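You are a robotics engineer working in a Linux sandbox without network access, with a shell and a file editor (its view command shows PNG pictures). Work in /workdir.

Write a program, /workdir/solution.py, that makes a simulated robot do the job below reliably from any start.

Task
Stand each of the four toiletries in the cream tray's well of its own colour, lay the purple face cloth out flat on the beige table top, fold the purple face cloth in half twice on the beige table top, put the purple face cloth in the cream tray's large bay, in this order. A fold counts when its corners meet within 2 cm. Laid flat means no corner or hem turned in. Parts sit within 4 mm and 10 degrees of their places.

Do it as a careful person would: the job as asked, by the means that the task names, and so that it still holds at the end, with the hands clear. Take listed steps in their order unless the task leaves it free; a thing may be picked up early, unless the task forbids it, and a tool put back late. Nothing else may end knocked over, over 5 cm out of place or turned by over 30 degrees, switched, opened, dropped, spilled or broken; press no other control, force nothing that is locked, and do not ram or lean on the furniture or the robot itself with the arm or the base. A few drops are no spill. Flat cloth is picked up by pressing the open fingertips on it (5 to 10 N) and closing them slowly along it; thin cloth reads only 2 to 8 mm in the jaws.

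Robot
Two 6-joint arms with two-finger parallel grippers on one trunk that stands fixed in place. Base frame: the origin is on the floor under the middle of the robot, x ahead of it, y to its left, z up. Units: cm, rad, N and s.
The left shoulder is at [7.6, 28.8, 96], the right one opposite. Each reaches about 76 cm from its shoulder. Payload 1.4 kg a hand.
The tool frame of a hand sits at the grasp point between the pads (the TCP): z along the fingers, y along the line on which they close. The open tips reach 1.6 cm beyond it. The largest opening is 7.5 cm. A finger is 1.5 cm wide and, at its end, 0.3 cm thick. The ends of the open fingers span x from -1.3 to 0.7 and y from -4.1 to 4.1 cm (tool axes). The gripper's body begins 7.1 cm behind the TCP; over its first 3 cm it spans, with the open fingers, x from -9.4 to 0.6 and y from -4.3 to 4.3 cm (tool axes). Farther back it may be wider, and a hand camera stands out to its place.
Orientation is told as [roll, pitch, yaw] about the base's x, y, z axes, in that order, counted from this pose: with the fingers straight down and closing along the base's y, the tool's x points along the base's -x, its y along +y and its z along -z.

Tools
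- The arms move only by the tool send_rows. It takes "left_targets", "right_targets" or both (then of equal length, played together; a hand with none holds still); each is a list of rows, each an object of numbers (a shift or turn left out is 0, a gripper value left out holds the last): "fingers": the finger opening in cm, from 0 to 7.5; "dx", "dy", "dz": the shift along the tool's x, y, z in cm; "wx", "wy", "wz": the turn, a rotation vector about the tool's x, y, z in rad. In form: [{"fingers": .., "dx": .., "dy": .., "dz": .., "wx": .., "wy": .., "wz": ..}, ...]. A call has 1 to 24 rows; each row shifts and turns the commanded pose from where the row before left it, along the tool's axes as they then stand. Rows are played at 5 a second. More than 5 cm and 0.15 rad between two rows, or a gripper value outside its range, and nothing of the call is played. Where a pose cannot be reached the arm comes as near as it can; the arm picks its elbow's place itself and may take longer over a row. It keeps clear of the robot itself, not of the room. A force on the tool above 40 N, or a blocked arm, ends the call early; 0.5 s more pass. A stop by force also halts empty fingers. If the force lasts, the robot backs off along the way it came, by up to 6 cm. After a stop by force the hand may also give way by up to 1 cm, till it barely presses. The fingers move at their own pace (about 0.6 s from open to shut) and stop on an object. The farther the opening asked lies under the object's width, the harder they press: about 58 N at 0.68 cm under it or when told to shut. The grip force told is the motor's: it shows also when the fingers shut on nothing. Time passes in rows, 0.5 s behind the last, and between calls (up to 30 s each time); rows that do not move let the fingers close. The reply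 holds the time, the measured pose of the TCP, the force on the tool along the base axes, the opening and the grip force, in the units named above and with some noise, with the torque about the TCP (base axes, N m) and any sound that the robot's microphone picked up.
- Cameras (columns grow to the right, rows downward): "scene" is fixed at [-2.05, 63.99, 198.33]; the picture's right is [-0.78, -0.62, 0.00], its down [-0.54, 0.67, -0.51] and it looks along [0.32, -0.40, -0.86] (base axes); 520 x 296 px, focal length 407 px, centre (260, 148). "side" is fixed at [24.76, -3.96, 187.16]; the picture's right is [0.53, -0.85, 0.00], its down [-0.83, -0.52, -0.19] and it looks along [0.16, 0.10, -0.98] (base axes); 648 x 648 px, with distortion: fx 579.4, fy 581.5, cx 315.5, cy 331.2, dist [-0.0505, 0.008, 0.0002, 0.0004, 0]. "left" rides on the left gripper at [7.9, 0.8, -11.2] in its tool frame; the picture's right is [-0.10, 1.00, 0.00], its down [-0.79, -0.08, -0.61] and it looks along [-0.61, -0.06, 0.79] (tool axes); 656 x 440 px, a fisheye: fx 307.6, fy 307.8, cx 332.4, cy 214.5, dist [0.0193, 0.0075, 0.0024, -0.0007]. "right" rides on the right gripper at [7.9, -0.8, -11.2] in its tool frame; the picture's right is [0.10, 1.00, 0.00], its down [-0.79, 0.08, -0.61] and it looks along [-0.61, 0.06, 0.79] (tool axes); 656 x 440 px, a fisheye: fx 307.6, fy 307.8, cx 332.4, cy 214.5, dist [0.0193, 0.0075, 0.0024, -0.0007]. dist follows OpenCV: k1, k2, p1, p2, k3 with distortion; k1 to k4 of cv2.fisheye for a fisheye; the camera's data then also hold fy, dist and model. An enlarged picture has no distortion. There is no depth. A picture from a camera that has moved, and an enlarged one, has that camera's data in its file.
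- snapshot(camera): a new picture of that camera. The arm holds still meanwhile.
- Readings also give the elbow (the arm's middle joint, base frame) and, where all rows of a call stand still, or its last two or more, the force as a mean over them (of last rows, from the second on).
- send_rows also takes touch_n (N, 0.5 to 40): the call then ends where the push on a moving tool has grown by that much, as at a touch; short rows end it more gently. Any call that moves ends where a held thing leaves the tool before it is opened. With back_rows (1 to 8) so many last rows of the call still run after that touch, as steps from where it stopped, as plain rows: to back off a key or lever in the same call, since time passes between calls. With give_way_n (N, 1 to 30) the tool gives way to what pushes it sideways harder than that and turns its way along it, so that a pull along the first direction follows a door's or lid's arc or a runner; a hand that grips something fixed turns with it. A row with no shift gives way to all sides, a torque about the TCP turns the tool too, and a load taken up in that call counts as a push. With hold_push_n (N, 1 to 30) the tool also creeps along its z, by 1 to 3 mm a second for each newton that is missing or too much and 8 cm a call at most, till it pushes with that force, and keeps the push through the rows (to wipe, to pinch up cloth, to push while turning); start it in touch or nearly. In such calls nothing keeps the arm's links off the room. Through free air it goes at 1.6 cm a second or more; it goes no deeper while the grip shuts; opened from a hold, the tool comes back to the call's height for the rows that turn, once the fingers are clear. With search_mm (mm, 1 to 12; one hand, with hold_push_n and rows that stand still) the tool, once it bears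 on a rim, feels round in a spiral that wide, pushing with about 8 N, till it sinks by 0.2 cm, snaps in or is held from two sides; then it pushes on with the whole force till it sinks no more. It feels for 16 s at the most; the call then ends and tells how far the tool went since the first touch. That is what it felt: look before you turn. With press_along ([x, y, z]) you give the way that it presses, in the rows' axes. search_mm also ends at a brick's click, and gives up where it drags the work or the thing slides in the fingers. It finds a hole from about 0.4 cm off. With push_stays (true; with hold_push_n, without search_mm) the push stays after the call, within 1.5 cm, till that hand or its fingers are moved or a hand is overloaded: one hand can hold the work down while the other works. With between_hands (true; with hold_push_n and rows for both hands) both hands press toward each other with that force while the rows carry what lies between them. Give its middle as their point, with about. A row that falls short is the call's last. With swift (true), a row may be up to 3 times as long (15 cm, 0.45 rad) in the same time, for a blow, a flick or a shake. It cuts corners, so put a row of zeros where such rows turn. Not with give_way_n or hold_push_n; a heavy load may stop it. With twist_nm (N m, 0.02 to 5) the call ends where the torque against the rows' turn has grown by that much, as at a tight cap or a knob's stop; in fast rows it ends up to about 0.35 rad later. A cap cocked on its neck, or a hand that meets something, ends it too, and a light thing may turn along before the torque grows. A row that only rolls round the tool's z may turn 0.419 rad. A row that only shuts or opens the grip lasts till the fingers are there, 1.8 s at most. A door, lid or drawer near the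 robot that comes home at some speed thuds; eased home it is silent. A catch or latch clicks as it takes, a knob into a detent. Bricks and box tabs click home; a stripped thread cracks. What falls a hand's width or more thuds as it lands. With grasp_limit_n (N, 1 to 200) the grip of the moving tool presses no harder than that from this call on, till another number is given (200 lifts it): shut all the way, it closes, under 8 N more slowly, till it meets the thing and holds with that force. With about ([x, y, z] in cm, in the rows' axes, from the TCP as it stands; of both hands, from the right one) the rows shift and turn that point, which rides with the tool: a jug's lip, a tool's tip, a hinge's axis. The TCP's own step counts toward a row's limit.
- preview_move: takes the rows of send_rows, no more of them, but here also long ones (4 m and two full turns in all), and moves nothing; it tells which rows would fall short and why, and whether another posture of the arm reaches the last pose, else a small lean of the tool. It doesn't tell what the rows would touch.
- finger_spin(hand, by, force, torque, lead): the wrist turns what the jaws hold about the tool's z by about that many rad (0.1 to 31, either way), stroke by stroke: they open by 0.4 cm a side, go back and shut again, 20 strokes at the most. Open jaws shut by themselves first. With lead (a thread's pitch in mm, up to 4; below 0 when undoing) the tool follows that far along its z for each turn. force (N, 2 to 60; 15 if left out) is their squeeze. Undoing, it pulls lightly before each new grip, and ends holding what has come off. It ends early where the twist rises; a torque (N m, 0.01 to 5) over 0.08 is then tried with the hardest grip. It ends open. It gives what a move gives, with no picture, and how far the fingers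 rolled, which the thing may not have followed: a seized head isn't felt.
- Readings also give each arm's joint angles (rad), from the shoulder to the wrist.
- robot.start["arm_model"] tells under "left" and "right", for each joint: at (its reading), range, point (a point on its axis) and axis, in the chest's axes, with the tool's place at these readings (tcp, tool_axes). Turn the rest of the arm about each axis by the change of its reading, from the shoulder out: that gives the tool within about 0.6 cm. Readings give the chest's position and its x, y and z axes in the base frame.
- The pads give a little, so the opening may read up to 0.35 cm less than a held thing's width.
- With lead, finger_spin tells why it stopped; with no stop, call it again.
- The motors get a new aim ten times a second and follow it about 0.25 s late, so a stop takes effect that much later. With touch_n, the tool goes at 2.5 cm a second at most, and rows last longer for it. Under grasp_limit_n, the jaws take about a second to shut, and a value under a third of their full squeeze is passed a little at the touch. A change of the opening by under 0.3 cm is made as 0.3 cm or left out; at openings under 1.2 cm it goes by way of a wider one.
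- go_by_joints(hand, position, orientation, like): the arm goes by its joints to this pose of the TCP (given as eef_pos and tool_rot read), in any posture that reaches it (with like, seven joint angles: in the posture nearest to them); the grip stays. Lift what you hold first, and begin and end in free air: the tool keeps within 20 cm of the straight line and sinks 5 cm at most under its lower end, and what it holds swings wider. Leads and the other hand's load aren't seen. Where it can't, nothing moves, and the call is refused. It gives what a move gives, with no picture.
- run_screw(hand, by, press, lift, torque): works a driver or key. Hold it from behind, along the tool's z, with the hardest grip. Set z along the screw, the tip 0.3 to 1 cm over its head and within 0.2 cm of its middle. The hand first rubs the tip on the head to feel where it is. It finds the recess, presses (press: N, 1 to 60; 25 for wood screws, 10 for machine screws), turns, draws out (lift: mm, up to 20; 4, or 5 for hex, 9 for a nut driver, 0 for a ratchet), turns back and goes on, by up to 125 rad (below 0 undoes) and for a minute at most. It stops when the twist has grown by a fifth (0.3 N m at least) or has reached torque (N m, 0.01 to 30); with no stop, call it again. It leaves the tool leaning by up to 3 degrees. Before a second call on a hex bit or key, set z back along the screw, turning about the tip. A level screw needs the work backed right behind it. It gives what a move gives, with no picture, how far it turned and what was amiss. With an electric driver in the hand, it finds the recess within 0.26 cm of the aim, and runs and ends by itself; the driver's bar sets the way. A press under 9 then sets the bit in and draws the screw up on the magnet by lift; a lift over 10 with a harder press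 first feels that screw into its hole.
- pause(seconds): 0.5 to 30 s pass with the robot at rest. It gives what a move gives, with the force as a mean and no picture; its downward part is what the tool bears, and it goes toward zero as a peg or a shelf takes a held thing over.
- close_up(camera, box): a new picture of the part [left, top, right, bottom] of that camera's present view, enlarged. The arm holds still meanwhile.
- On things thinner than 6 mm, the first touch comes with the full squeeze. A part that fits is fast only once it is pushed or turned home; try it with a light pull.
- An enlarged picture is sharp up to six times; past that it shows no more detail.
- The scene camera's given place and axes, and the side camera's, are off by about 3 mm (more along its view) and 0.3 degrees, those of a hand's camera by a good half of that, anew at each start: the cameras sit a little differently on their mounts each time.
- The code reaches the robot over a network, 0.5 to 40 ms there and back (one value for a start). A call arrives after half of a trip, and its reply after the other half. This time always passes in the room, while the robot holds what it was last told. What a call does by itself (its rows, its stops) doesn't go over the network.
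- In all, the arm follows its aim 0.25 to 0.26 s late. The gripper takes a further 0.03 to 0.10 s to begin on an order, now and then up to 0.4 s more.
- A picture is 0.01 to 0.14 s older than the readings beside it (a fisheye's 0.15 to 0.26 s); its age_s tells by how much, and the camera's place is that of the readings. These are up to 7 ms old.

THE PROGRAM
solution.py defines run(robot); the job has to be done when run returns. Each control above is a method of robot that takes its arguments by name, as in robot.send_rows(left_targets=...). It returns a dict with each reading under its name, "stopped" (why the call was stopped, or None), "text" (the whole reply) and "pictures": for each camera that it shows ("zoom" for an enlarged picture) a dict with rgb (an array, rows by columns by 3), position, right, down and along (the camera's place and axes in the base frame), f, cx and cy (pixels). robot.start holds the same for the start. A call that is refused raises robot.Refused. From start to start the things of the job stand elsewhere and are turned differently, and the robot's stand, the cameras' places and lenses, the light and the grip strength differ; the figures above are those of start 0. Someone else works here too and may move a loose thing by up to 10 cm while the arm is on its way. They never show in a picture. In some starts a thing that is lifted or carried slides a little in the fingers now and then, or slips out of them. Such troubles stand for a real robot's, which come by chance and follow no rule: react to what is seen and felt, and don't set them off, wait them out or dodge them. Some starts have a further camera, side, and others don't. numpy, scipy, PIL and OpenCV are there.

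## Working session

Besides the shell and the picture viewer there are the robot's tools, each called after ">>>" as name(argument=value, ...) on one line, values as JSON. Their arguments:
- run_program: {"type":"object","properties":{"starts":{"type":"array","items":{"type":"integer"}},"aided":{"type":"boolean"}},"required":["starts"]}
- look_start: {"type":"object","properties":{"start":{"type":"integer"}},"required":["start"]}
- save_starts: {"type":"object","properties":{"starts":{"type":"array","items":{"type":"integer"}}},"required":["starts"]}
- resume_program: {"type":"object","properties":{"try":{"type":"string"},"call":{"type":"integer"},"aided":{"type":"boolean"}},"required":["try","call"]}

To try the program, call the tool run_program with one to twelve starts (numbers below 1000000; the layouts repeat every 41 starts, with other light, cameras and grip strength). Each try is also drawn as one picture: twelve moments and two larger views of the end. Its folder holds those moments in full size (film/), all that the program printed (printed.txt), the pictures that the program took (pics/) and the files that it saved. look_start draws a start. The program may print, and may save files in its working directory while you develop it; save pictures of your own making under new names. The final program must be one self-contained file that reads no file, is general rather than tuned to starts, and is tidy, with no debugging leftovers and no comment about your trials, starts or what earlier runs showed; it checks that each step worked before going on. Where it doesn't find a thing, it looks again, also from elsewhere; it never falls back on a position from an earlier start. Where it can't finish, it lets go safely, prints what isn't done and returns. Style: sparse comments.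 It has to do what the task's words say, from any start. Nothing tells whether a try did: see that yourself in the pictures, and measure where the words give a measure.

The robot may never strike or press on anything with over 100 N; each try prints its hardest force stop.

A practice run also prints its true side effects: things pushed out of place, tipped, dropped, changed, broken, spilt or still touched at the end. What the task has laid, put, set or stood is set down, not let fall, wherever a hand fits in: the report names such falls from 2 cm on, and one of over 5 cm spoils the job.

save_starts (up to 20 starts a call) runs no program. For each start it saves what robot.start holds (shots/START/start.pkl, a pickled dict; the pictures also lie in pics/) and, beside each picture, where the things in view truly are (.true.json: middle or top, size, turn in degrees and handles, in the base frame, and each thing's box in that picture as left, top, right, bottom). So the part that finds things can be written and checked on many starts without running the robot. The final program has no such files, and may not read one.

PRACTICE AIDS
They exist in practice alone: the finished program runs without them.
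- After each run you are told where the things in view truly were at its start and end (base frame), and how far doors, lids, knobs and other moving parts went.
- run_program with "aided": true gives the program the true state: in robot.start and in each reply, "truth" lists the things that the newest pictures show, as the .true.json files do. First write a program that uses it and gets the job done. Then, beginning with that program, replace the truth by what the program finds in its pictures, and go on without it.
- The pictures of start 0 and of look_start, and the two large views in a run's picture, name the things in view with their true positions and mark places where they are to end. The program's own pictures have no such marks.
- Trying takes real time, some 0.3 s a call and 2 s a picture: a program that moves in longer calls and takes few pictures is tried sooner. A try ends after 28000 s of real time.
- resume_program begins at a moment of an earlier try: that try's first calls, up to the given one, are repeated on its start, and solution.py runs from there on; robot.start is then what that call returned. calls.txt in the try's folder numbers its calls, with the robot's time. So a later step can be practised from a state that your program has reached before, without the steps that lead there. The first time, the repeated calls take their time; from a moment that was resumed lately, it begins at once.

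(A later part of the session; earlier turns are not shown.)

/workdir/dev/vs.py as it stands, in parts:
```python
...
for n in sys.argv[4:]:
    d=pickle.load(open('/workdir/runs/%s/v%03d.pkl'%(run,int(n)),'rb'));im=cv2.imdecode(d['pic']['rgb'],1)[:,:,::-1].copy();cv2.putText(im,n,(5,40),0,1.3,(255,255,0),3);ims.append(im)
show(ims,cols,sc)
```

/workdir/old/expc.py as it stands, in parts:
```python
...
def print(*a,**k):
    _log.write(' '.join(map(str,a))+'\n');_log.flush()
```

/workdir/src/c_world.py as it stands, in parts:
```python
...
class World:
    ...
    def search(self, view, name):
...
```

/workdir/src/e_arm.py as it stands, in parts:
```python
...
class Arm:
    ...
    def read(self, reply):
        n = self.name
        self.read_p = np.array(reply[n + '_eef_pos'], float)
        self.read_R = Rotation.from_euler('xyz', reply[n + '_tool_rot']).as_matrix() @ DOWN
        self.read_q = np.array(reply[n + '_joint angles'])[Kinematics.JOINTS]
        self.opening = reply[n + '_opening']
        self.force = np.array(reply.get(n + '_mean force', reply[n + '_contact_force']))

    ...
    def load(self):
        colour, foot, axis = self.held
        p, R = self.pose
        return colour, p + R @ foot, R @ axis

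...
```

View /workdir/view/m1.png

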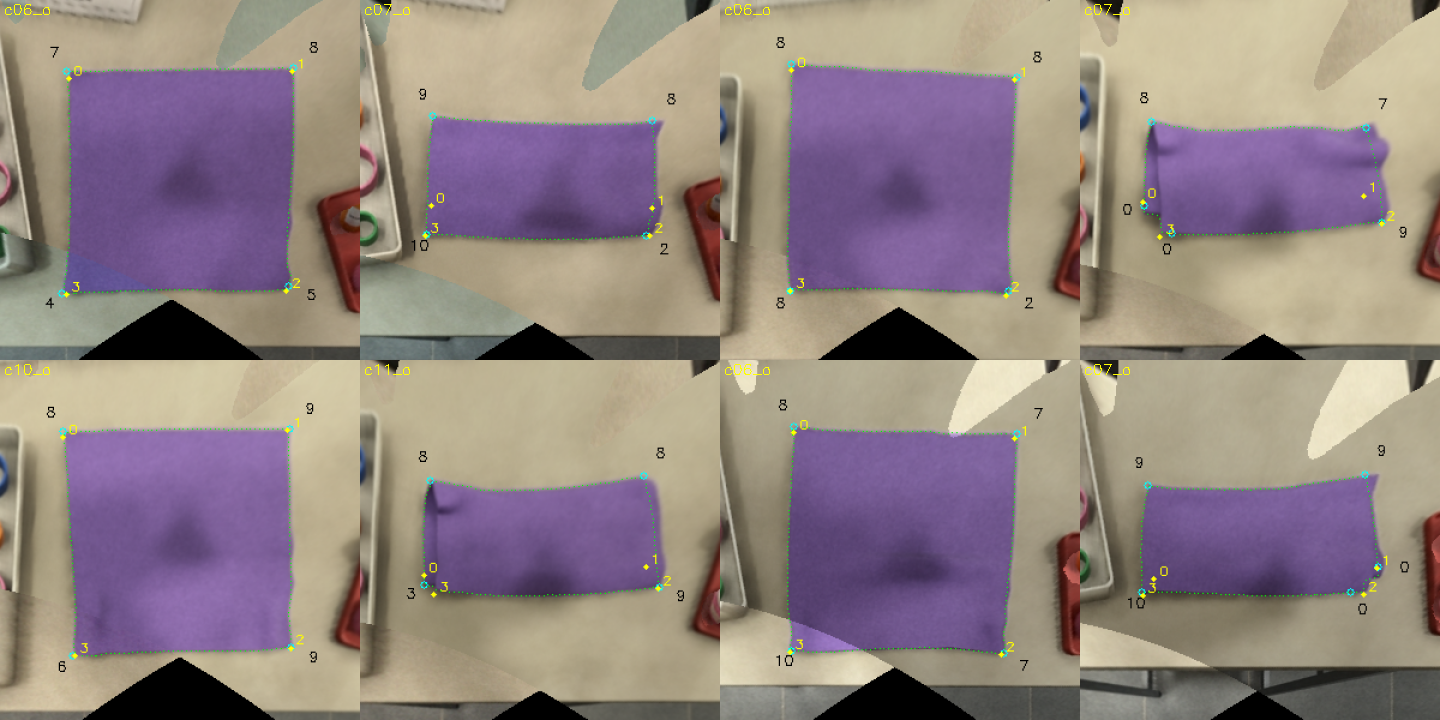

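View /workdir/view/m.png

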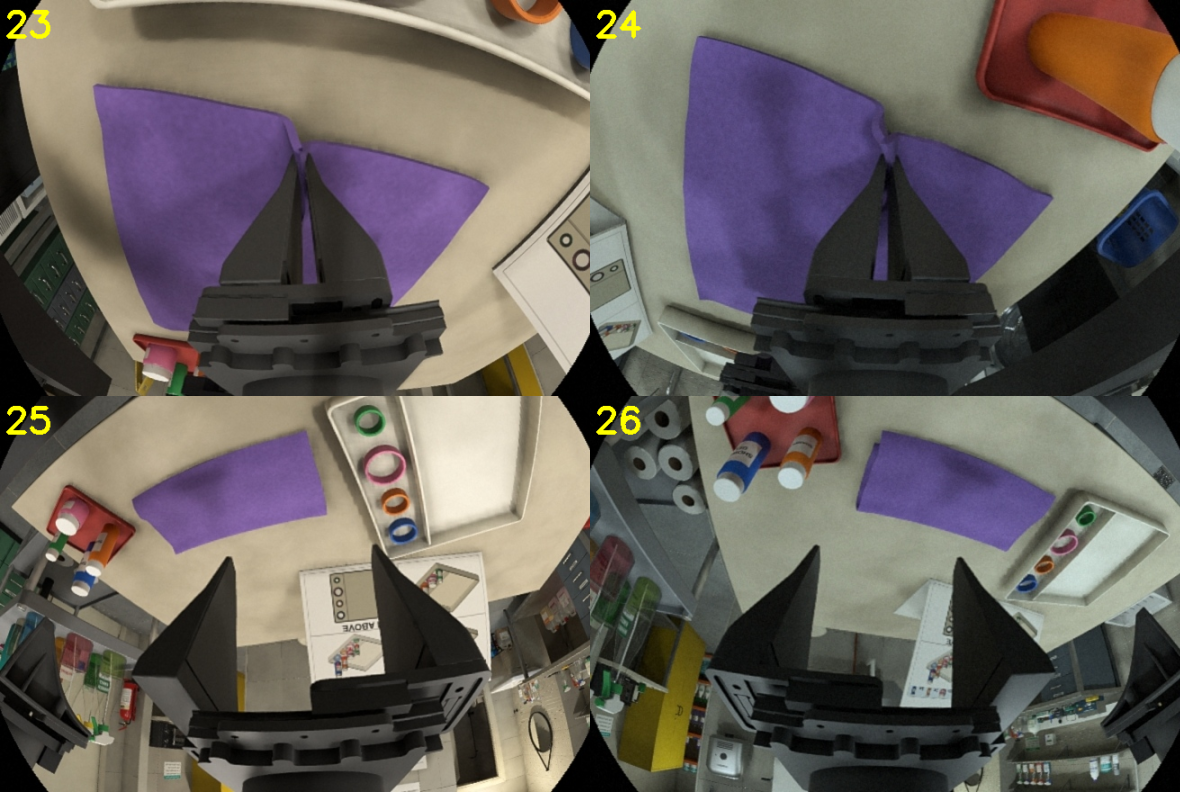

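```bash
cd /workdir; cat > dev/f1.py <<'E'
import sys,re,glob,ast
import numpy as np
for f in sorted(sum([glob.glob('/workdir/runs/%s*/log.txt'%p) for p in sys.argv[1:]],[])):
    L=open(f).read().split('\n');sh=None
    for i,l in enumerate(L):
        if ' shape ' in l: sh=[float(x) for x in re.search(r'\[(.*?)\]',l)[1].split()]
        if 'STAGE' in l: st=l
        if ' FOLD 1' in l:
            a=np.array(ast.literal_eval(l.split('FOLD 1')[1].split('hems')[0].strip()))
            c=np.array(ast.literal_eval(st[st.index('[['):]))
            w=np.mean(sh[:2]);u=a[:,0].mean()
            print(f.split('/')[-2][:3],f.split('start')[1].split('/')[0].rjust(3),'u',a[:,0],'v',a[:,1],'w %.1f'%w,'miss %.1f'%(29.44-(2*w-abs(u))),'x %.1f'%c[:,0].min(), 'side',st.split()[5])
E
python3 dev/f1.py 06
```

```text
061  76 u [-0.  -1.7] v [-1.1 -0.8] w 15.3 miss -0.4 x 32.1 side 0
066  76 u [ 0.5 -0.8] v [-1.2 -1.1] w 14.8 miss -0.0 x 33.0 side 0
067  76 u [ 0.1 -1.5] v [-1.  -0.8] w 14.7 miss 0.8 x 32.3 side 0
068 164 u [-1.5  0. ] v [-2.2 -2.2] w 15.5 miss -0.8 x 29.5 side 0
068 169 u [-29.2 -26.4] v [-0.6 -0.9] w 28.4 miss 0.5 x 28.9 side 0
068 169 u [-28.9 -27.8] v [-0.3 -0.5] w 29.0 miss -0.2 x 28.2 side 0
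068 169 u [-1.8 -1.5] v [-1.3 -1.5] w 15.6 miss -0.2 x 29.3 side 0
068 171 u [-0.  -0.4] v [-1.6 -1.8] w 14.9 miss -0.1 x 33.5 side 0
068 177 u [-24.8 -29.1] v [2.5 3. ] w 28.0 miss 0.3 x 28.7 side 1
068 177 u [1.3 1.4] v [1.2 0.7] w 15.4 miss -0.0 x 32.0 side 1
068 181 u [1.3 1.6] v [0.9 0.6] w 15.6 miss -0.3 x 30.6 side 1
068 193 u [ 0.1 -0.7] v [1.8 1.8] w 15.0 miss -0.2 x 33.4 side 1
068 197 u [ 0.4 -0.4] v [-1.9 -1.8] w 14.8 miss -0.2 x 33.1 side 0
068 204 u [-28.4 -28. ] v [-0.7 -0.9] w 29.0 miss -0.4 x 26.7 side 0
068 204 u [-0.8  2. ] v [-2.8 -2.6] w 15.2 miss -0.3 x 31.8 side 0
069 211 u [-1.5 -1.7] v [-0.7 -0.5] w 15.8 miss -0.5 x 32.2 side 0
069 215 u [-4.  -3.6] v [0.8 0.3] w 15.4 miss 2.5 x 32.9 side 1
069 216 u [-1.4  3.3] v [-3.3 -3. ] w 15.8 miss -1.1 x 31.9 side 0
069 217 u [-1.1  2.2] v [0.6 0.5] w 15.2 miss -0.3 x 32.3 side 1
069 233 u [-2.2 -3.4] v [1.6 2. ] w 14.4 miss 3.4 x 34.1 side 1
069 234 u [-0.8 -0.9] v [ 0.2 -0.4] w 15.8 miss -1.3 x 32.1 side 0
069 236 u [-1.  -1.1] v [-1.5 -1.7] w 15.2 miss 0.0 x 33.2 side 0
069 238 u [-0.5  1.4] v [-3.1 -2.9] w 14.6 miss 0.6 x 34.0 side 0
069 238 u [-0.5  0.2] v [-1.  -1.1] w 15.0 miss -0.5 x 33.3 side 0
069 240 u [-4.8 -3.9] v [-2.2 -2.3] w 13.8 miss 6.1 x 34.1 side 0
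069 240 u [-2.6 -2.9] v [-1.3 -1.5] w 14.3 miss 3.5 x 33.9 side 0
069 241 u [-0.5 -1.6] v [3.  3.3] w 15.8 miss -1.1 x 33.5 side 1
069 241 u [-0.1 -0.3] v [1.9 1.6] w 14.9 miss -0.1 x 33.3 side 1
```

```bash
cd /workdir; diff <(sed -n '/^class Folder/,/def second_fold_plans/p' runs/068_start171/solution.py) <(sed -n '/^class Folder/,/def second_fold_plans/p' runs/069_start215/solution.py); grep -A14 "113.6  TENT" runs/069_start215/log.txt | cut -c1-220; cat src/y_cloth.py
```

```text
8c8
<     RADIUS, LOWER, LAST = 1.9, 14.85, 76.8
---
>     RADIUS, LOWER, LAST = 1.9, 15.05, 76.8
24c24
<         for x, side in itertools.product((45.5, 44.0, 42.5), (0, 1)):
---
>         for x, side in itertools.product((45.5, 44.0, 42.5, 48.0, 50.5), (0, 1)):
43a44,68
>     def mismatch(self, corners):
>         """How each near corner would lie beyond and left of its far corner, folded about the line between the hands."""
>         along, shifts = unit((self.bot.left.tip - self.bot.right.tip)[:2]), []
>         for k, arm in enumerate(self.bot.arms):
>             close, middle = Outline([self.bot.look(arm)], arm.tip, 20), corners[:, k].mean(0)
>             near, far = (close.nearest(middle + 0.87 * (xy - middle), 3.5) if close.found else None for xy in corners[:, k])
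>             shifts.append([(2 * arm.tip[:2] - near.at - far.at) @ left_of(along), (near.at - far.at) @ along] if near and far else [np.nan] * 2)
>         return np.array(shifts)
> 
>     def pinch_middle(self, spots, corners, side):
>         bot, hands = self.bot, self.hands
>         ahead = unit((corners[1] - corners[0]).sum(0))
>         for attempt in range(6):
>             trace('mid', bot, spots, ahead)
>             empty = hands.close_on(spots, self.WIDE)
>             trace('mid', bot, spots, ahead)
>             if not empty:
>                 bot.play({arm: [by_tip(lifted(xy, 76.0), R)] for arm, (xy, R) in spots.items()}, step=1.5, rest=2)
>                 shifts = self.mismatch(corners)
>                 trace('tent', bot, shifts)
>                 if attempt >= 2 and min(arm.opening for arm in spots) > hands.EMPTY:
>                     return
>             hands.smooth_out(spots, self.WIDE)
>         raise Trouble('the fingers catch no cloth')
> 
56,59c81
<         trace('mid', bot, spots, ahead)
<         if hands.close_on(spots, self.WIDE):
<             raise Trouble('the fingers catch no cloth')
<         trace('mid', bot, spots, ahead)
---
>         self.pinch_middle(spots, corners, side)
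113.6  TENT [[0.71, 0.6], [0.68, 0.56]] true [[-0.02, 0.67, 25.6], [0.39, 0.46, 25.3]] [0.37, 0.35] view 24
118.6   send 78 [('l', 18, [26.79, 12.44, 93.39], 0.37, [1.0, -2.0, 1.0]), ('r', 18, [26.55, -13.28, 93.28], 0.33, [2.0, 3.0, 0.0])] 
122.2   send 79 [('l', 15, [45.64, 12.27, 78.19], 0.37, [-3.0, 0.0, 1.0]), ('r', 15, [45.34, -13.29, 77.8], 0.33, [-2.0, -0.0, 1.0])] 
123.5   send 80 [('l', 2, [45.71, 12.44, 78.2], 5.04, [-1.0, 1.0, 0.0]), ('r', 2, [45.34, -13.54, 77.83], 5.04, [-0.0, -0.0, -0.0])] 
124.8   send 81 [('l', 4, [45.7, 12.57, 85.4], 5.04, [5.0, -3.0, -1.0]), ('r', 4, [45.05, -13.79, 84.76], 5.04, [-5.0, -3.0, -1.0])] 
128.4   send 82 [('l', 13, [27.77, 14.55, 101.14], 7.5, [2.0, -1.0, 2.0]), ('r', 13, [27.72, -15.33, 101.16], 7.5, [3.0, 1.0, 2.0])] 
128.4  look 25 left [45, 31, 14] {'kit'} kit [43.13 34.67  4.87] red [ 33.66 -29.42   0.29] sl [ 0.1  0.1  0.1  0.  -0.2  0. ] real 608
128.4  look 26 right [] {'kit'} kit [43.12 34.68  4.87] red [ 33.66 -29.47   0.29] sl [-0.   0.   0.  -0.  -0.1  0.1] real 611
128.4 OUTLINE 7 seen 1.0 area 0.54 open 0.5 [[36.9, 14.0, 74.3], [36.6, -15.4, 74.3], [33.0, -15.1, 74.3], [32.9, 14.8, 74.4]] call 84
128.4 shape 84 [15.17 15.6  29.94 30.31] [0.41 0.94 0.42 0.41] 0.54
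128.4 STAGE 84 1 1 1 [3.6, 4.1, 29.4, 29.4, 29.9, 30.4] [[36.9, 14.0, 74.3], [36.6, -15.4, 74.3], [33.0, -15.1, 74.3], [32.9, 14.8, 74.4]]
128.4 FOLD 1 [[-4.0, 0.8, 74.4, 74.3], [-3.6, 0.3, 74.3, 74.3]] hems 29.9 29.4 idx [3 2 0 1]
133.1   send 85 [('l', 13, [16.78, 46.24, 99.4], 7.5, [-0.0, 1.0, 3.0])] 
135.3   send 86 [('r', 8, [39.26, -15.6, 82.74], 7.5, [-4.0, -1.0, -0.0])] 
135.3  look 27 right [48] {'red'} kit [43.1  34.69  4.87] red [ 33.71 -29.44   0.29] sl [-0.1 -0.1  0.   0.1  0.1 -0. ] real 624


def run(robot):
    import resource
    spy(robot)
    k = variant()
    if k % 2:
        Folder.WIDE, Folder.TWIST = 5.4, rad([-14, 14])
    say('VARIANT', k % 2)
    try:
        bot = Bot(robot)
        toiletries = Toiletries(bot)
        persist(toiletries.survey, 3)
        bot.world.berth = 0.5
        cloth = Cloth(bot, np.median(toiletries.cloth, 0) if len(toiletries.cloth) else None)
        cloth.tray.slides = 9
        while _S['t'] < (400 if cloth.folds else 290) and not persist(cloth.step, 1):
            pass
        cloth.hands.let_go()
    except Exception:
        print(traceback.format_exc()[-600:])
    say('END', resource.getrusage(resource.RUSAGE_SELF).ru_maxrss // 1024)
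    print(_S['t'], _S['calls'], round(time.time() - _S['t0']), resource.getrusage(resource.RUSAGE_SELF).ru_maxrss // 1024)
```

```bash
cd /workdir; cat src/f_bot.py; cat src/h_outline.py
```

```text
class Trouble(Exception):
    """A step did not work; the caller looks again and has another try."""


class Hopeless(Exception):
    """Further tries would not help."""


class Bot:
    """Moves the hands to true poses and takes corrected pictures."""

    def __init__(self, robot):
        pictures = robot.start['pictures']
        self.room_views = [FixedView(pictures[name]) for name in ('scene', 'side') if name in pictures]
        self.robot, self.world = robot, World(find_table(self.room_views))
        self.left, self.right = self.arms = [Arm(n, robot.start, self.world) for n in ('left', 'right')]
        self.stopped, self.forced = None, False

    def other(self, arm):
        return self.right if arm is self.left else self.left

    def send(self, rows, **options):
        try:
            reply = self.robot.send_rows(**{arm.name + '_targets': r for arm, r in rows.items()}, **options)
        except self.robot.Refused as refusal:
            raise Trouble(f'refused: {refusal}')
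        openings = [arm.opening for arm in self.arms]
        for arm in self.arms:
            arm.read(reply)
        self.stopped = reply['stopped'] or next((str(v) for k, v in reply.items() if 'out of reach' in k), None)
        self.forced = bool(reply['stopped']) and 'held thing' not in self.stopped
        trace('send', self, rows, reply)
        if any([arm.notice_slide(opening) for arm, opening in zip(self.arms, openings)]):
            raise Trouble('the load has slid in the fingers')
        return self.stopped is None

    def play(self, paths, step=4.0, fingers=None, rest=0, press=False, **options):
        """Runs the hands together through lists of poses, with one opening or one for the start and for each pose.
        With `press` the next move starts from this one's aim."""
        aims = {arm: [arm.aim or (arm.read_p, arm.read_R)] + [arm.as_read(*pose) for pose in path] for arm, path in paths.items()}
        rows, firsts = {arm: [] for arm in aims}, []
        for i in range(max(map(len, aims.values())) - 1):
            legs = {arm: (a[min(i, len(a) - 1)], a[min(i + 1, len(a) - 1)]) for arm, a in aims.items()}
            need = max(rows_between(a, b, step) for a, b in legs.values())
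            firsts.append(max(map(len, rows.values())))
            for arm, (a, b) in legs.items():
                p, R = blend(a, b, np.linspace(0, 1, math.ceil(need) + 1)) if need > 0.003 else ([], [])
                for k in range(len(p) - 1):
                    values = np.r_[R[k].T @ (p[k + 1] - p[k]), rotvec(R[k].T @ R[k + 1])]
                    rows[arm].append(dict(zip(('dx', 'dy', 'dz', 'wx', 'wy', 'wz'), values.tolist())))
        for arm, r in rows.items():
            end = len(r)
            r += [{} for _ in range(max(rest, not r))]
            for k, opening in zip(firsts + [end], [] if fingers is None else np.atleast_1d(fingers)):
                r[k]['fingers'] = float(opening)
            arm.aim = None
        for i in range(0, len(r), 24):
            if not self.send({arm: r[i:i + 24] for arm, r in rows.items()}, **options):
                return False
        for arm in aims:
            arm.aim = aims[arm][-1] if press else None
        return True

    def move(self, arm, p, R=None, **options):
        return self.play({arm: [(np.asarray(p, float), arm.pose[1] if R is None else R)]}, **options)

    def rise(self, heights, **options):
        """Raises hands to these heights, {arm: z}."""
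        paths = {}
        for arm, z in heights.items():
            levels = np.linspace(arm.pose[0][2], z, 2 + int(max(z - arm.pose[0][2], 0) / 2.4))[1:]
            paths[arm] = list(zip(*arm.kin.forward(arm.column(arm.joints(), levels))[:2]))
        return self.play(paths, **options)

    def grip(self, arms, opening, rest=1):
        self.send({arm: [{'fingers': float(opening)}] + [{} for _ in range(rest)] for arm in arms})

    def go(self, goals, fingers=None, rest=1):
        """Takes hands to poses in free air along planned ways; one after the other if they hinder each other."""
        def astray(arm):
            return norm(arm.pose[0] - goals[arm][0]) > 2.0 or norm(rotvec(arm.pose[1].T @ goals[arm][1])) > 0.15

        cramped = fingers is not None and any(arm.gaps(arm.joints(), fingers) < 1 and fingers > arm.opening + 0.3 for arm in goals)
        for attempt, arms in enumerate([list(goals)] + [[arm] for arm in goals] * 2):
            if attempt and not astray(arms[0]):
                continue
            step = 3.0 if any(arm.held for arm in arms) else 4.6
            paths = {arm: arm.route(*goals[arm], max(arm.opening, 0 if cramped else fingers or 0), step) for arm in arms}
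            for arm, path in paths.items():
                arm.slack = np.zeros(6)
                if path is None:
                    raise Trouble(f'no free way for the {arm.name} hand')
            self.play(paths, step, None if cramped else fingers, rest)
            if self.forced:
                raise Trouble(f'stopped on the way: {self.stopped}')
        if any(astray(arm) for arm in goals):
            raise Trouble(f'a hand falls short: {self.stopped}')
        if cramped:
            self.grip(goals, fingers, 2)

    def settle(self, arm, p, R, within=0.1):
        """Repeats a short move till the soft joints have got there."""
        for _ in range(4):
            self.move(arm, p, R, step=2.5, rest=1)
            if norm(arm.pose[0] - p) < within or self.stopped:
                break

    def park(self, *arms):
        goals = {}
        for arm in arms:
            heading = 1.0 * np.sign(arm.kin.base[1])
            p = lifted(arm.kin.base + 19 * toward(heading), 99.0)
            if norm(arm.pose[0] - p) > 3:
                goals[arm] = p, tool(heading)
        if goals:
            self.go(goals, rest=0)

    def make_way(self, arm, *places):
        other = self.other(arm)
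        if any(np.sign(other.kin.base[1]) * (other.pose[0][1] - p[1]) < 32 for p in places):
            self.park(other)

    def look(self, arm):
        view = View(self.robot.snapshot(camera=arm.name)['pictures'][arm.name], arm.tint)
        arm.tint = view.tint
        other = self.other(arm)
        view.hidden |= view.behind(*other.balls(other.joints(), other.opening))
        self.world.digest(arm, view)
        trace('look', self, arm, view)
        return view

    def enlarge(self, arm, point, half):
        """A sharp picture of what lies within `half` cm of a point."""
        view = self.look(arm)
        uv, size = view.project(point), half * view.focal[0] / norm(point - view.origin)
        box = np.clip([uv - size, uv + size], 0, view.raw.shape[1::-1]).astype(int).ravel().tolist()
        picture = self.robot.close_up(camera=arm.name, box=box)['pictures']['zoom']
        close = FixedView({**picture, 'position': view.origin, **dict(zip(('right', 'down', 'along'), view.axes.T))})
        close.tint = view.tint
        return close

    def lookout(self, arm, target, turned=0.0, ahead=14.0, height=98.0):
        """A free pose whose camera has `target` in plain view, about `ahead` cm in front of it."""
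        heading = arm.heading(target)
        yaw, lean, away, z = (a.ravel() for a in np.meshgrid(heading + turned + rad([0, -20, 20, -45, 45, -70, 70]), rad([0, 15, 30]),
                                                             [ahead, ahead + 6, ahead + 13, ahead + 21], [height, height - 4]))
        R = tool(yaw, lean)
        p = lifted(target[:2] - toward(yaw) * (away + 20 * lean)[:, None], z) - (R @ CAMERA) * [1, 1, 0]
        cost = np.abs(yaw - heading - turned) + lean + (away - ahead) / 10 + (height - z) / 10
        cost[arm.room(p, R, 7.5, flying=True) < 2] = np.inf
        if not np.isfinite(cost.min()):
            raise Trouble(f'no place to look from for the {arm.name} hand')
        return p[cost.argmin()], R[cost.argmin()]

    def watch(self, targets, turned=0.0, ahead=14.0):
        """Views of places on the table, {arm: xy}."""
        goals = {arm: self.lookout(arm, np.asarray(xy, float), turned, ahead) for arm, xy in targets.items()}
        if len(goals) == 2 and norm(goals[self.left][0] - goals[self.right][0]) < 30:
            return [view for arm in goals for view in self.watch({arm: targets[arm]}, turned, ahead)]
        if len(goals) == 1:
            self.make_way(*goals.keys(), *(g[0] for g in goals.values()))
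        self.go(goals, None if any(arm.held for arm in goals) else 7.5, rest=2)
        return [self.look(arm) for arm in goals]

    def scan(self, first=(), turned=0.0):
        """Views of the places `first`, then of all the table, one after another."""
        right_edge = self.world.pose('table')[1] - TABLE_SIZE[1] / 2
        columns = right_edge + np.array([14, 36, 58, 80, 100])
        for x, y in [xy[:2] for xy in first] + [(38, y) for y in columns] + [(60, y) for y in columns[::-1]]:
            try:
                yield from self.watch({self.left if y > 3 else self.right: [x, y]}, turned)
            except Trouble:
                continue


class Corner:
    """A point of the cloth's outline: its place, the ways along its two edges and how far these run straight."""

    def __init__(self, ring, seen, k, step):
        def stretch(sign, start, end):
            return ring[(k + sign * np.arange(round(start / step), round(end / step) + 1)) % len(ring)]

        lines = []
        for sign in (1, -1):
            points = stretch(sign, 0.8, 3.6)
            way = np.linalg.svd(points - points.mean(0))[2][0]
            lines.append((points.mean(0), way * np.sign(way @ (points[-1] - points[0]))))
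        (a, u), (b, v) = lines
        self.edges, self.inward = np.array([u, v]), unit(u + v)
        self.angle = math.acos(np.clip(u @ v, -1, 1))
        apex = a + u * np.linalg.lstsq(np.c_[u, -v], b - a, rcond=1e-3)[0][0]
        self.blunt = norm(ring - apex).min()
        self.at = apex if self.blunt < 0.6 else ring[k]
        self.runs = []
        for sign in (1, -1):
            points = stretch(sign, 0.8, 32) - self.at
            bulge = np.abs(np.tril(left_of(unit(points)) @ points.T)).max(1)
            self.runs.append(norm(points[np.argmax(np.r_[bulge > 0.3 + 0.025 * norm(points), True]) - 1]))
        self.seen = seen[(k + np.arange(-8, 9)) % len(ring)].mean() > 0.7

    @property
    def squareness(self):
        """About 1 for one of the cloth's own corners lying free, less for the end of a fold."""
        right = math.exp(-((self.angle - np.pi / 2) / 0.3) ** 2)
        return right * (0.5 + 0.25 * np.minimum(np.array(self.runs) / 10, 1).sum()) / (1 + (self.blunt / 0.8) ** 2)


class Outline:
    """The cloth's outline on the table top, merged from some views."""
    CELL, STEP = 0.15, 0.2

    def __init__(self, views, centre, half=36.0, z=TABLE_Z + 0.3):
        self.views = views
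        self.origin = np.asarray(centre[:2]) - half
        cells = self.origin + self.CELL * np.stack(np.mgrid[:2 * half / self.CELL, :2 * half / self.CELL], -1)
        cloth, bare = np.zeros((2,) + cells.shape[:2], bool)
        for view in views:
            purple = view.colour('purple')
            clear = ~purple & ~view.hidden & (view.table | view.colour('red') | ~view.by_fingers) & (view.value > 30)
            close = norm(cells - view.origin[:2]) < 1.9 * (view.origin[2] - z)
            found = view.at(blur(np.dstack([purple, clear]), 0.7), lifted(cells, z)) > 0.5
            cloth |= found[..., 0] & close
            bare |= found[..., 1] & close
        parts = blobs(grown(grown(cloth & ~bare, -1), 1), 20 / self.CELL ** 2)
        self.found, self.corners = bool(parts), []
        if not parts:
            return
        self.mask = ndimage.binary_fill_holes(parts[0])
        self.area, self.centre = self.mask.sum() * self.CELL ** 2, cells[self.mask].mean(0)
        pixels = max(cv2.findContours(self.mask.astype(np.uint8), cv2.RETR_EXTERNAL, cv2.CHAIN_APPROX_NONE)[0], key=len)[:, 0, ::-1]
        seen = grown(bare & ~self.mask, 5)[tuple(pixels.T)]
        ring = ndimage.gaussian_filter1d(cells[tuple(pixels.T)], 1.2, axis=0, mode='wrap')
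        length = np.r_[0, np.cumsum(norm(np.diff(ring, axis=0)))]
        even = np.arange(0, length[-1], self.STEP)
        self.ring = np.stack([np.interp(even, length, c) for c in ring.T], -1)
        self.seen = np.interp(even, length, seen) > 0.5
        ahead, back = (np.roll(self.ring, k, 0) - self.ring for k in (-10, 10))
        bend = wrap(bearing(ahead) - bearing(-back))
        bend *= np.sign(bend.sum())
        peaks = np.nonzero((bend == ndimage.maximum_filter1d(bend, 21, mode='wrap')) & (bend > 0.6))[0]
        self.corners = [c for c in (Corner(self.ring, self.seen, k, self.STEP) for k in peaks) if c.seen]

    def nearest(self, xy, within):
        near = [c for c in self.corners if norm(c.at - xy) < within]
        return min(near, key=lambda c: norm(c.at - xy), default=None)

    def box(self):
        """The rectangle that fits best, as its four corners, and how far the outline strays from it near each of them."""
        (x, y), size, angle = cv2.minAreaRect(self.ring.astype(np.float32))
        pose, half = np.array([x, y, rad(angle)]), np.array(size) / 2
        local = within(pose, self.ring)
        side = np.argmin(np.c_[half - local, half + local], 1)
        lines = []
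        for k in range(4):
            points = self.ring[side == k] if (side == k).sum() > 5 else self.ring
            vx, vy, px, py = cv2.fitLine(points.astype(np.float32), cv2.DIST_HUBER, 0.2, 0.01, 0.01).ravel()
            lines.append((np.array([-vy, vx]), vx * py - vy * px))
        corners = np.array([np.linalg.lstsq(np.array([a[0], b[0]]), np.array([a[1], b[1]]), rcond=1e-3)[0]
                            for a, b in zip(lines, lines[1:] + lines[:1])], float)
        return corners, norm(corners[:, None] - self.ring).min(1)


def hem_shift(view, edge, inward):
    """How far inward of `edge` a close view shows the cloth's outline; None if it shows none there."""
    close = Outline([view], edge, 12)
    if not close.found:
        return None
    local = within(np.r_[edge, bearing(inward)], close.ring[close.seen])
    local = local[(np.abs(local[:, 0]) < 3.5) & (np.abs(local[:, 1]) < 4.5)]
    return np.median(local[:, 0]) if len(local) > 8 else None


def hem_and_fold(view, corner, way, along, radius):
    """How far from a corner of the lower layer its hem and a fold of this radius lie; None if the view hides the fold."""
    close = Outline([view], corner + 7 * (way + along), 22)
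    if not close.found:
        return None
    u, v = (close.ring - corner) @ way, (close.ring - corner) @ along
    straight = close.seen & (np.abs(np.roll(u, 4) - np.roll(u, -4)) < 0.6) & (v > 0.5) & (v < 8)
    hem, fold = u[straight & (u > -0.5) & (u < 3)], u[straight & (np.abs(u - 16) < 6)]
    if len(fold) < 6:
        return None
    slope = (np.median(fold) - (view.origin[:2] - corner) @ way) / (view.origin[2] - TABLE_Z)
    return np.median(hem) if len(hem) > 5 else 0.0, np.median(fold) - slope * (radius - 0.3) - radius * (math.hypot(1, slope) - 1)
```

```bash
cd /workdir; export OMP_NUM_THREADS=1; grep -E " look|FOLD 1" runs/069_start240/log.txt | grep -A3 -B2 "FOLD 1" | cut -c1-60; grep -E " look|FOLD 1" runs/069_start233/log.txt | grep -A3 -B2 "FOLD 1" | cut -c1-60;  cat dev/vs.py; cat > dev/crop.py <<'E'
"""crop.py COLS RUN:n.. : the purple part of hand views, enlarged"""
import sys,pickle,cv2,numpy as np
ims=[]
for a in sys.argv[2:]:
    r,n=a.split(':');d=pickle.load(open('/workdir/runs/%s/v%03d.pkl'%(r,int(n)),'rb'))
    im=cv2.imdecode(d['pic']['rgb'],1);b,g,rr=[im[...,i].astype(int) for i in range(3)]
    m=((b-g>18)&(rr-g>6)).astype(np.uint8);n_,l,s,_=cv2.connectedComponentsWithStats(m);x,y,w,h=s[1+s[1:,4].argmax(),:4]
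    c=im[max(y-12,0):y+h+12,max(x-12,0):x+w+12];f=min(640/c.shape[1],420/c.shape[0]);c=cv2.resize(c,None,fx=f,fy=f,interpolation=cv2.INTER_CUBIC)
    c=np.clip(c*(130/np.median(im[m>0][:,0]))*1.25,0,255).astype(np.uint8)
    o=np.zeros((420,640,3),np.uint8);o[:c.shape[0],:c.shape[1]]=c[:420,:640];cv2.putText(o,a,(5,18),0,.6,(0,255,255),1);ims.append(o)
C=int(sys.argv[1]);ims+=[ims[0]*0]*(-len(ims)%C)
cv2.imwrite('/workdir/view/m.png',np.vstack([np.hstack(ims[i:i+C]) for i in range(0,len(ims),C)]))
E
python3 dev/crop.py 2 069_start215:27 069_start240:26 069_start240:28 069_start240:29 069_start240:42 069_start233:28
```

```text
139.3  look 26 left [42, 37, 26] {'kit'} kit [39.32 40.49  4
139.3  look 27 right [] {'red'} kit [39.32 40.49  4.67] red 
139.3 FOLD 1 [[-4.8, -2.2, 75.0, 74.3], [-3.9, -2.3, 74.3, 7
142.8  look 28 left [] {'kit'} kit [39.32 40.52  4.67] red [
142.8  look 29 right [41] {'red'} kit [39.32 40.52  4.67] re
163.9  look 30 left [41, 39, 26] {'kit'} kit [39.31 40.51  4
--
218.7  look 40 left [43, 37, 26] {'kit'} kit [39.3  40.5   4
218.7  look 41 right [] set() kit [39.3  40.51  4.67] red [ 
218.7 FOLD 1 [[-2.6, -1.3, 75.4, 74.3], [-2.9, -1.5, 74.3, 7
225.1  look 42 left [] {'kit'} kit [39.29 40.54  4.67] red [
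240.0  look 43 left [] set() kit [39.29 40.53  4.67] red [ 3
241.8  look 44 left [] set() kit [39.3  40.53  4.67] red [ 3
141.3  look 26 left [40, 35] {'kit'} kit [47.01 28.85  4.89]
141.3  look 27 right [32] {'red'} kit [46.99 28.84  4.89] re
141.3 FOLD 1 [[-2.2, 1.6, 74.6, 74.3], [-3.4, 2.0, 74.6, 74.
147.8  look 28 left [] {'kit'} kit [46.97 28.86  4.89] red [
164.8  look 29 left [40, 40, 39] {'kit'} kit [46.94 28.82  4
164.8  look 30 right [46, 35] {'kit'} kit [46.95 28.81  4.89
# vs.py RUN SCALE COLS n n n : logged views as one sheet
exec(open('/workdir/dev/lib.py').read())
run,sc,cols=sys.argv[1],float(sys.argv[2]),int(sys.argv[3]);ims=[]
for n in sys.argv[4:]:
    d=pickle.load(open('/workdir/runs/%s/v%03d.pkl'%(run,int(n)),'rb'));im=cv2.imdecode(d['pic']['rgb'],1)[:,:,::-1].copy();cv2.putText(im,n,(5,40),0,1.3,(255,255,0),3);ims.append(im)
show(ims,cols,sc)
```

View /workdir/view/m.png

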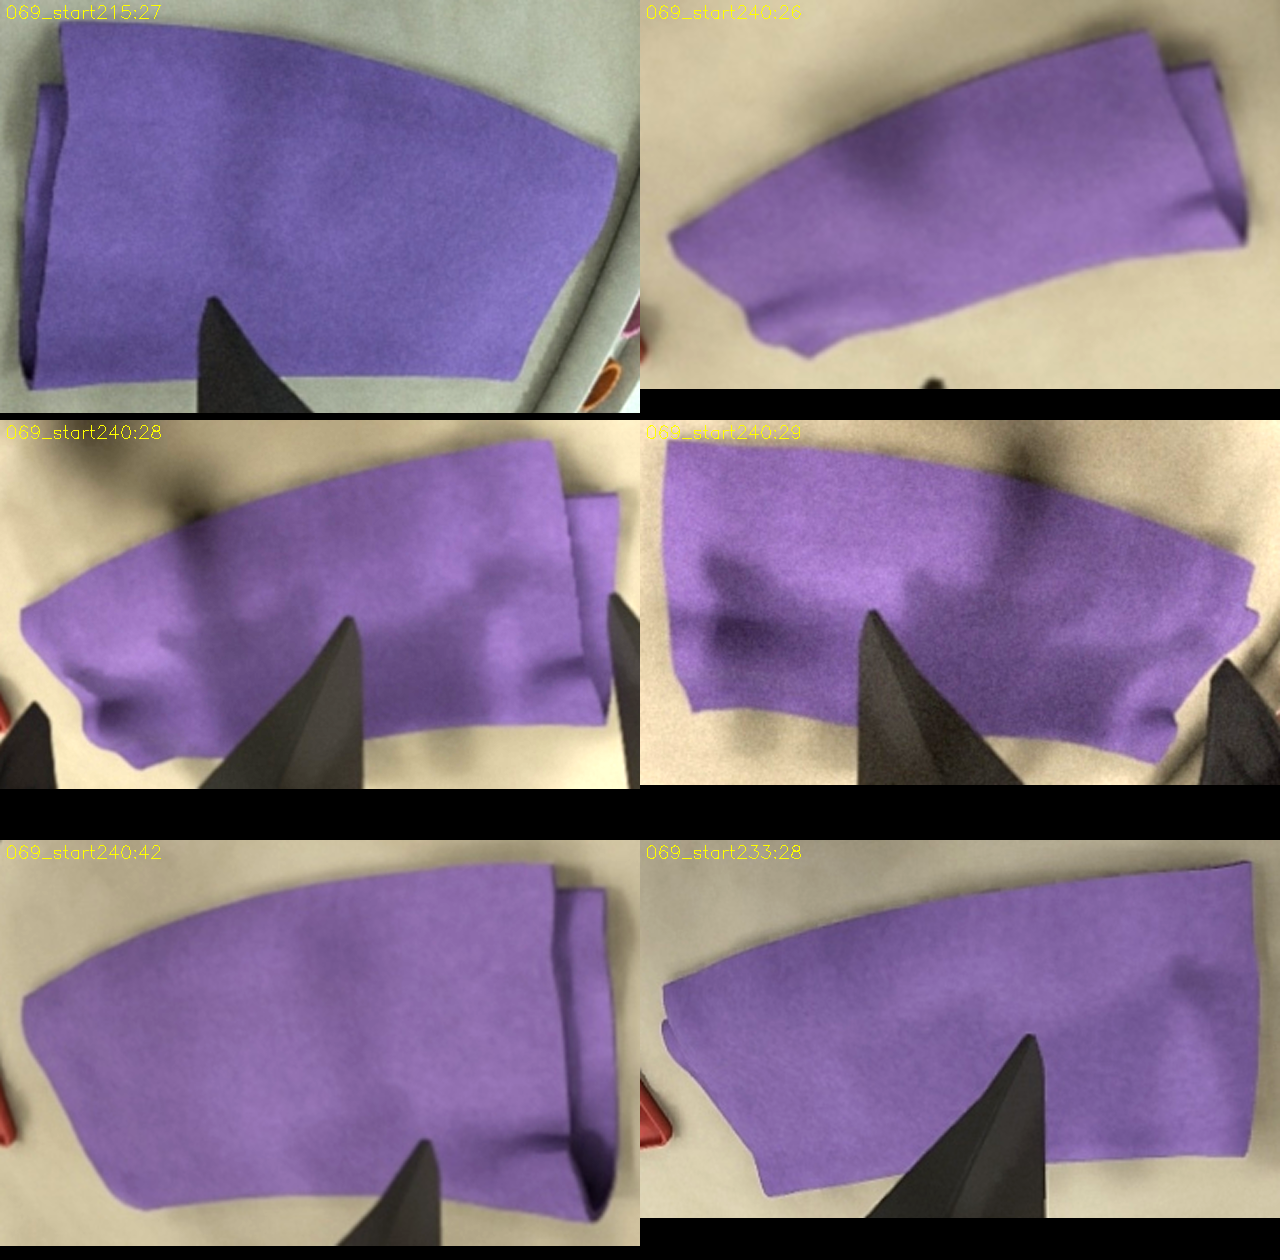

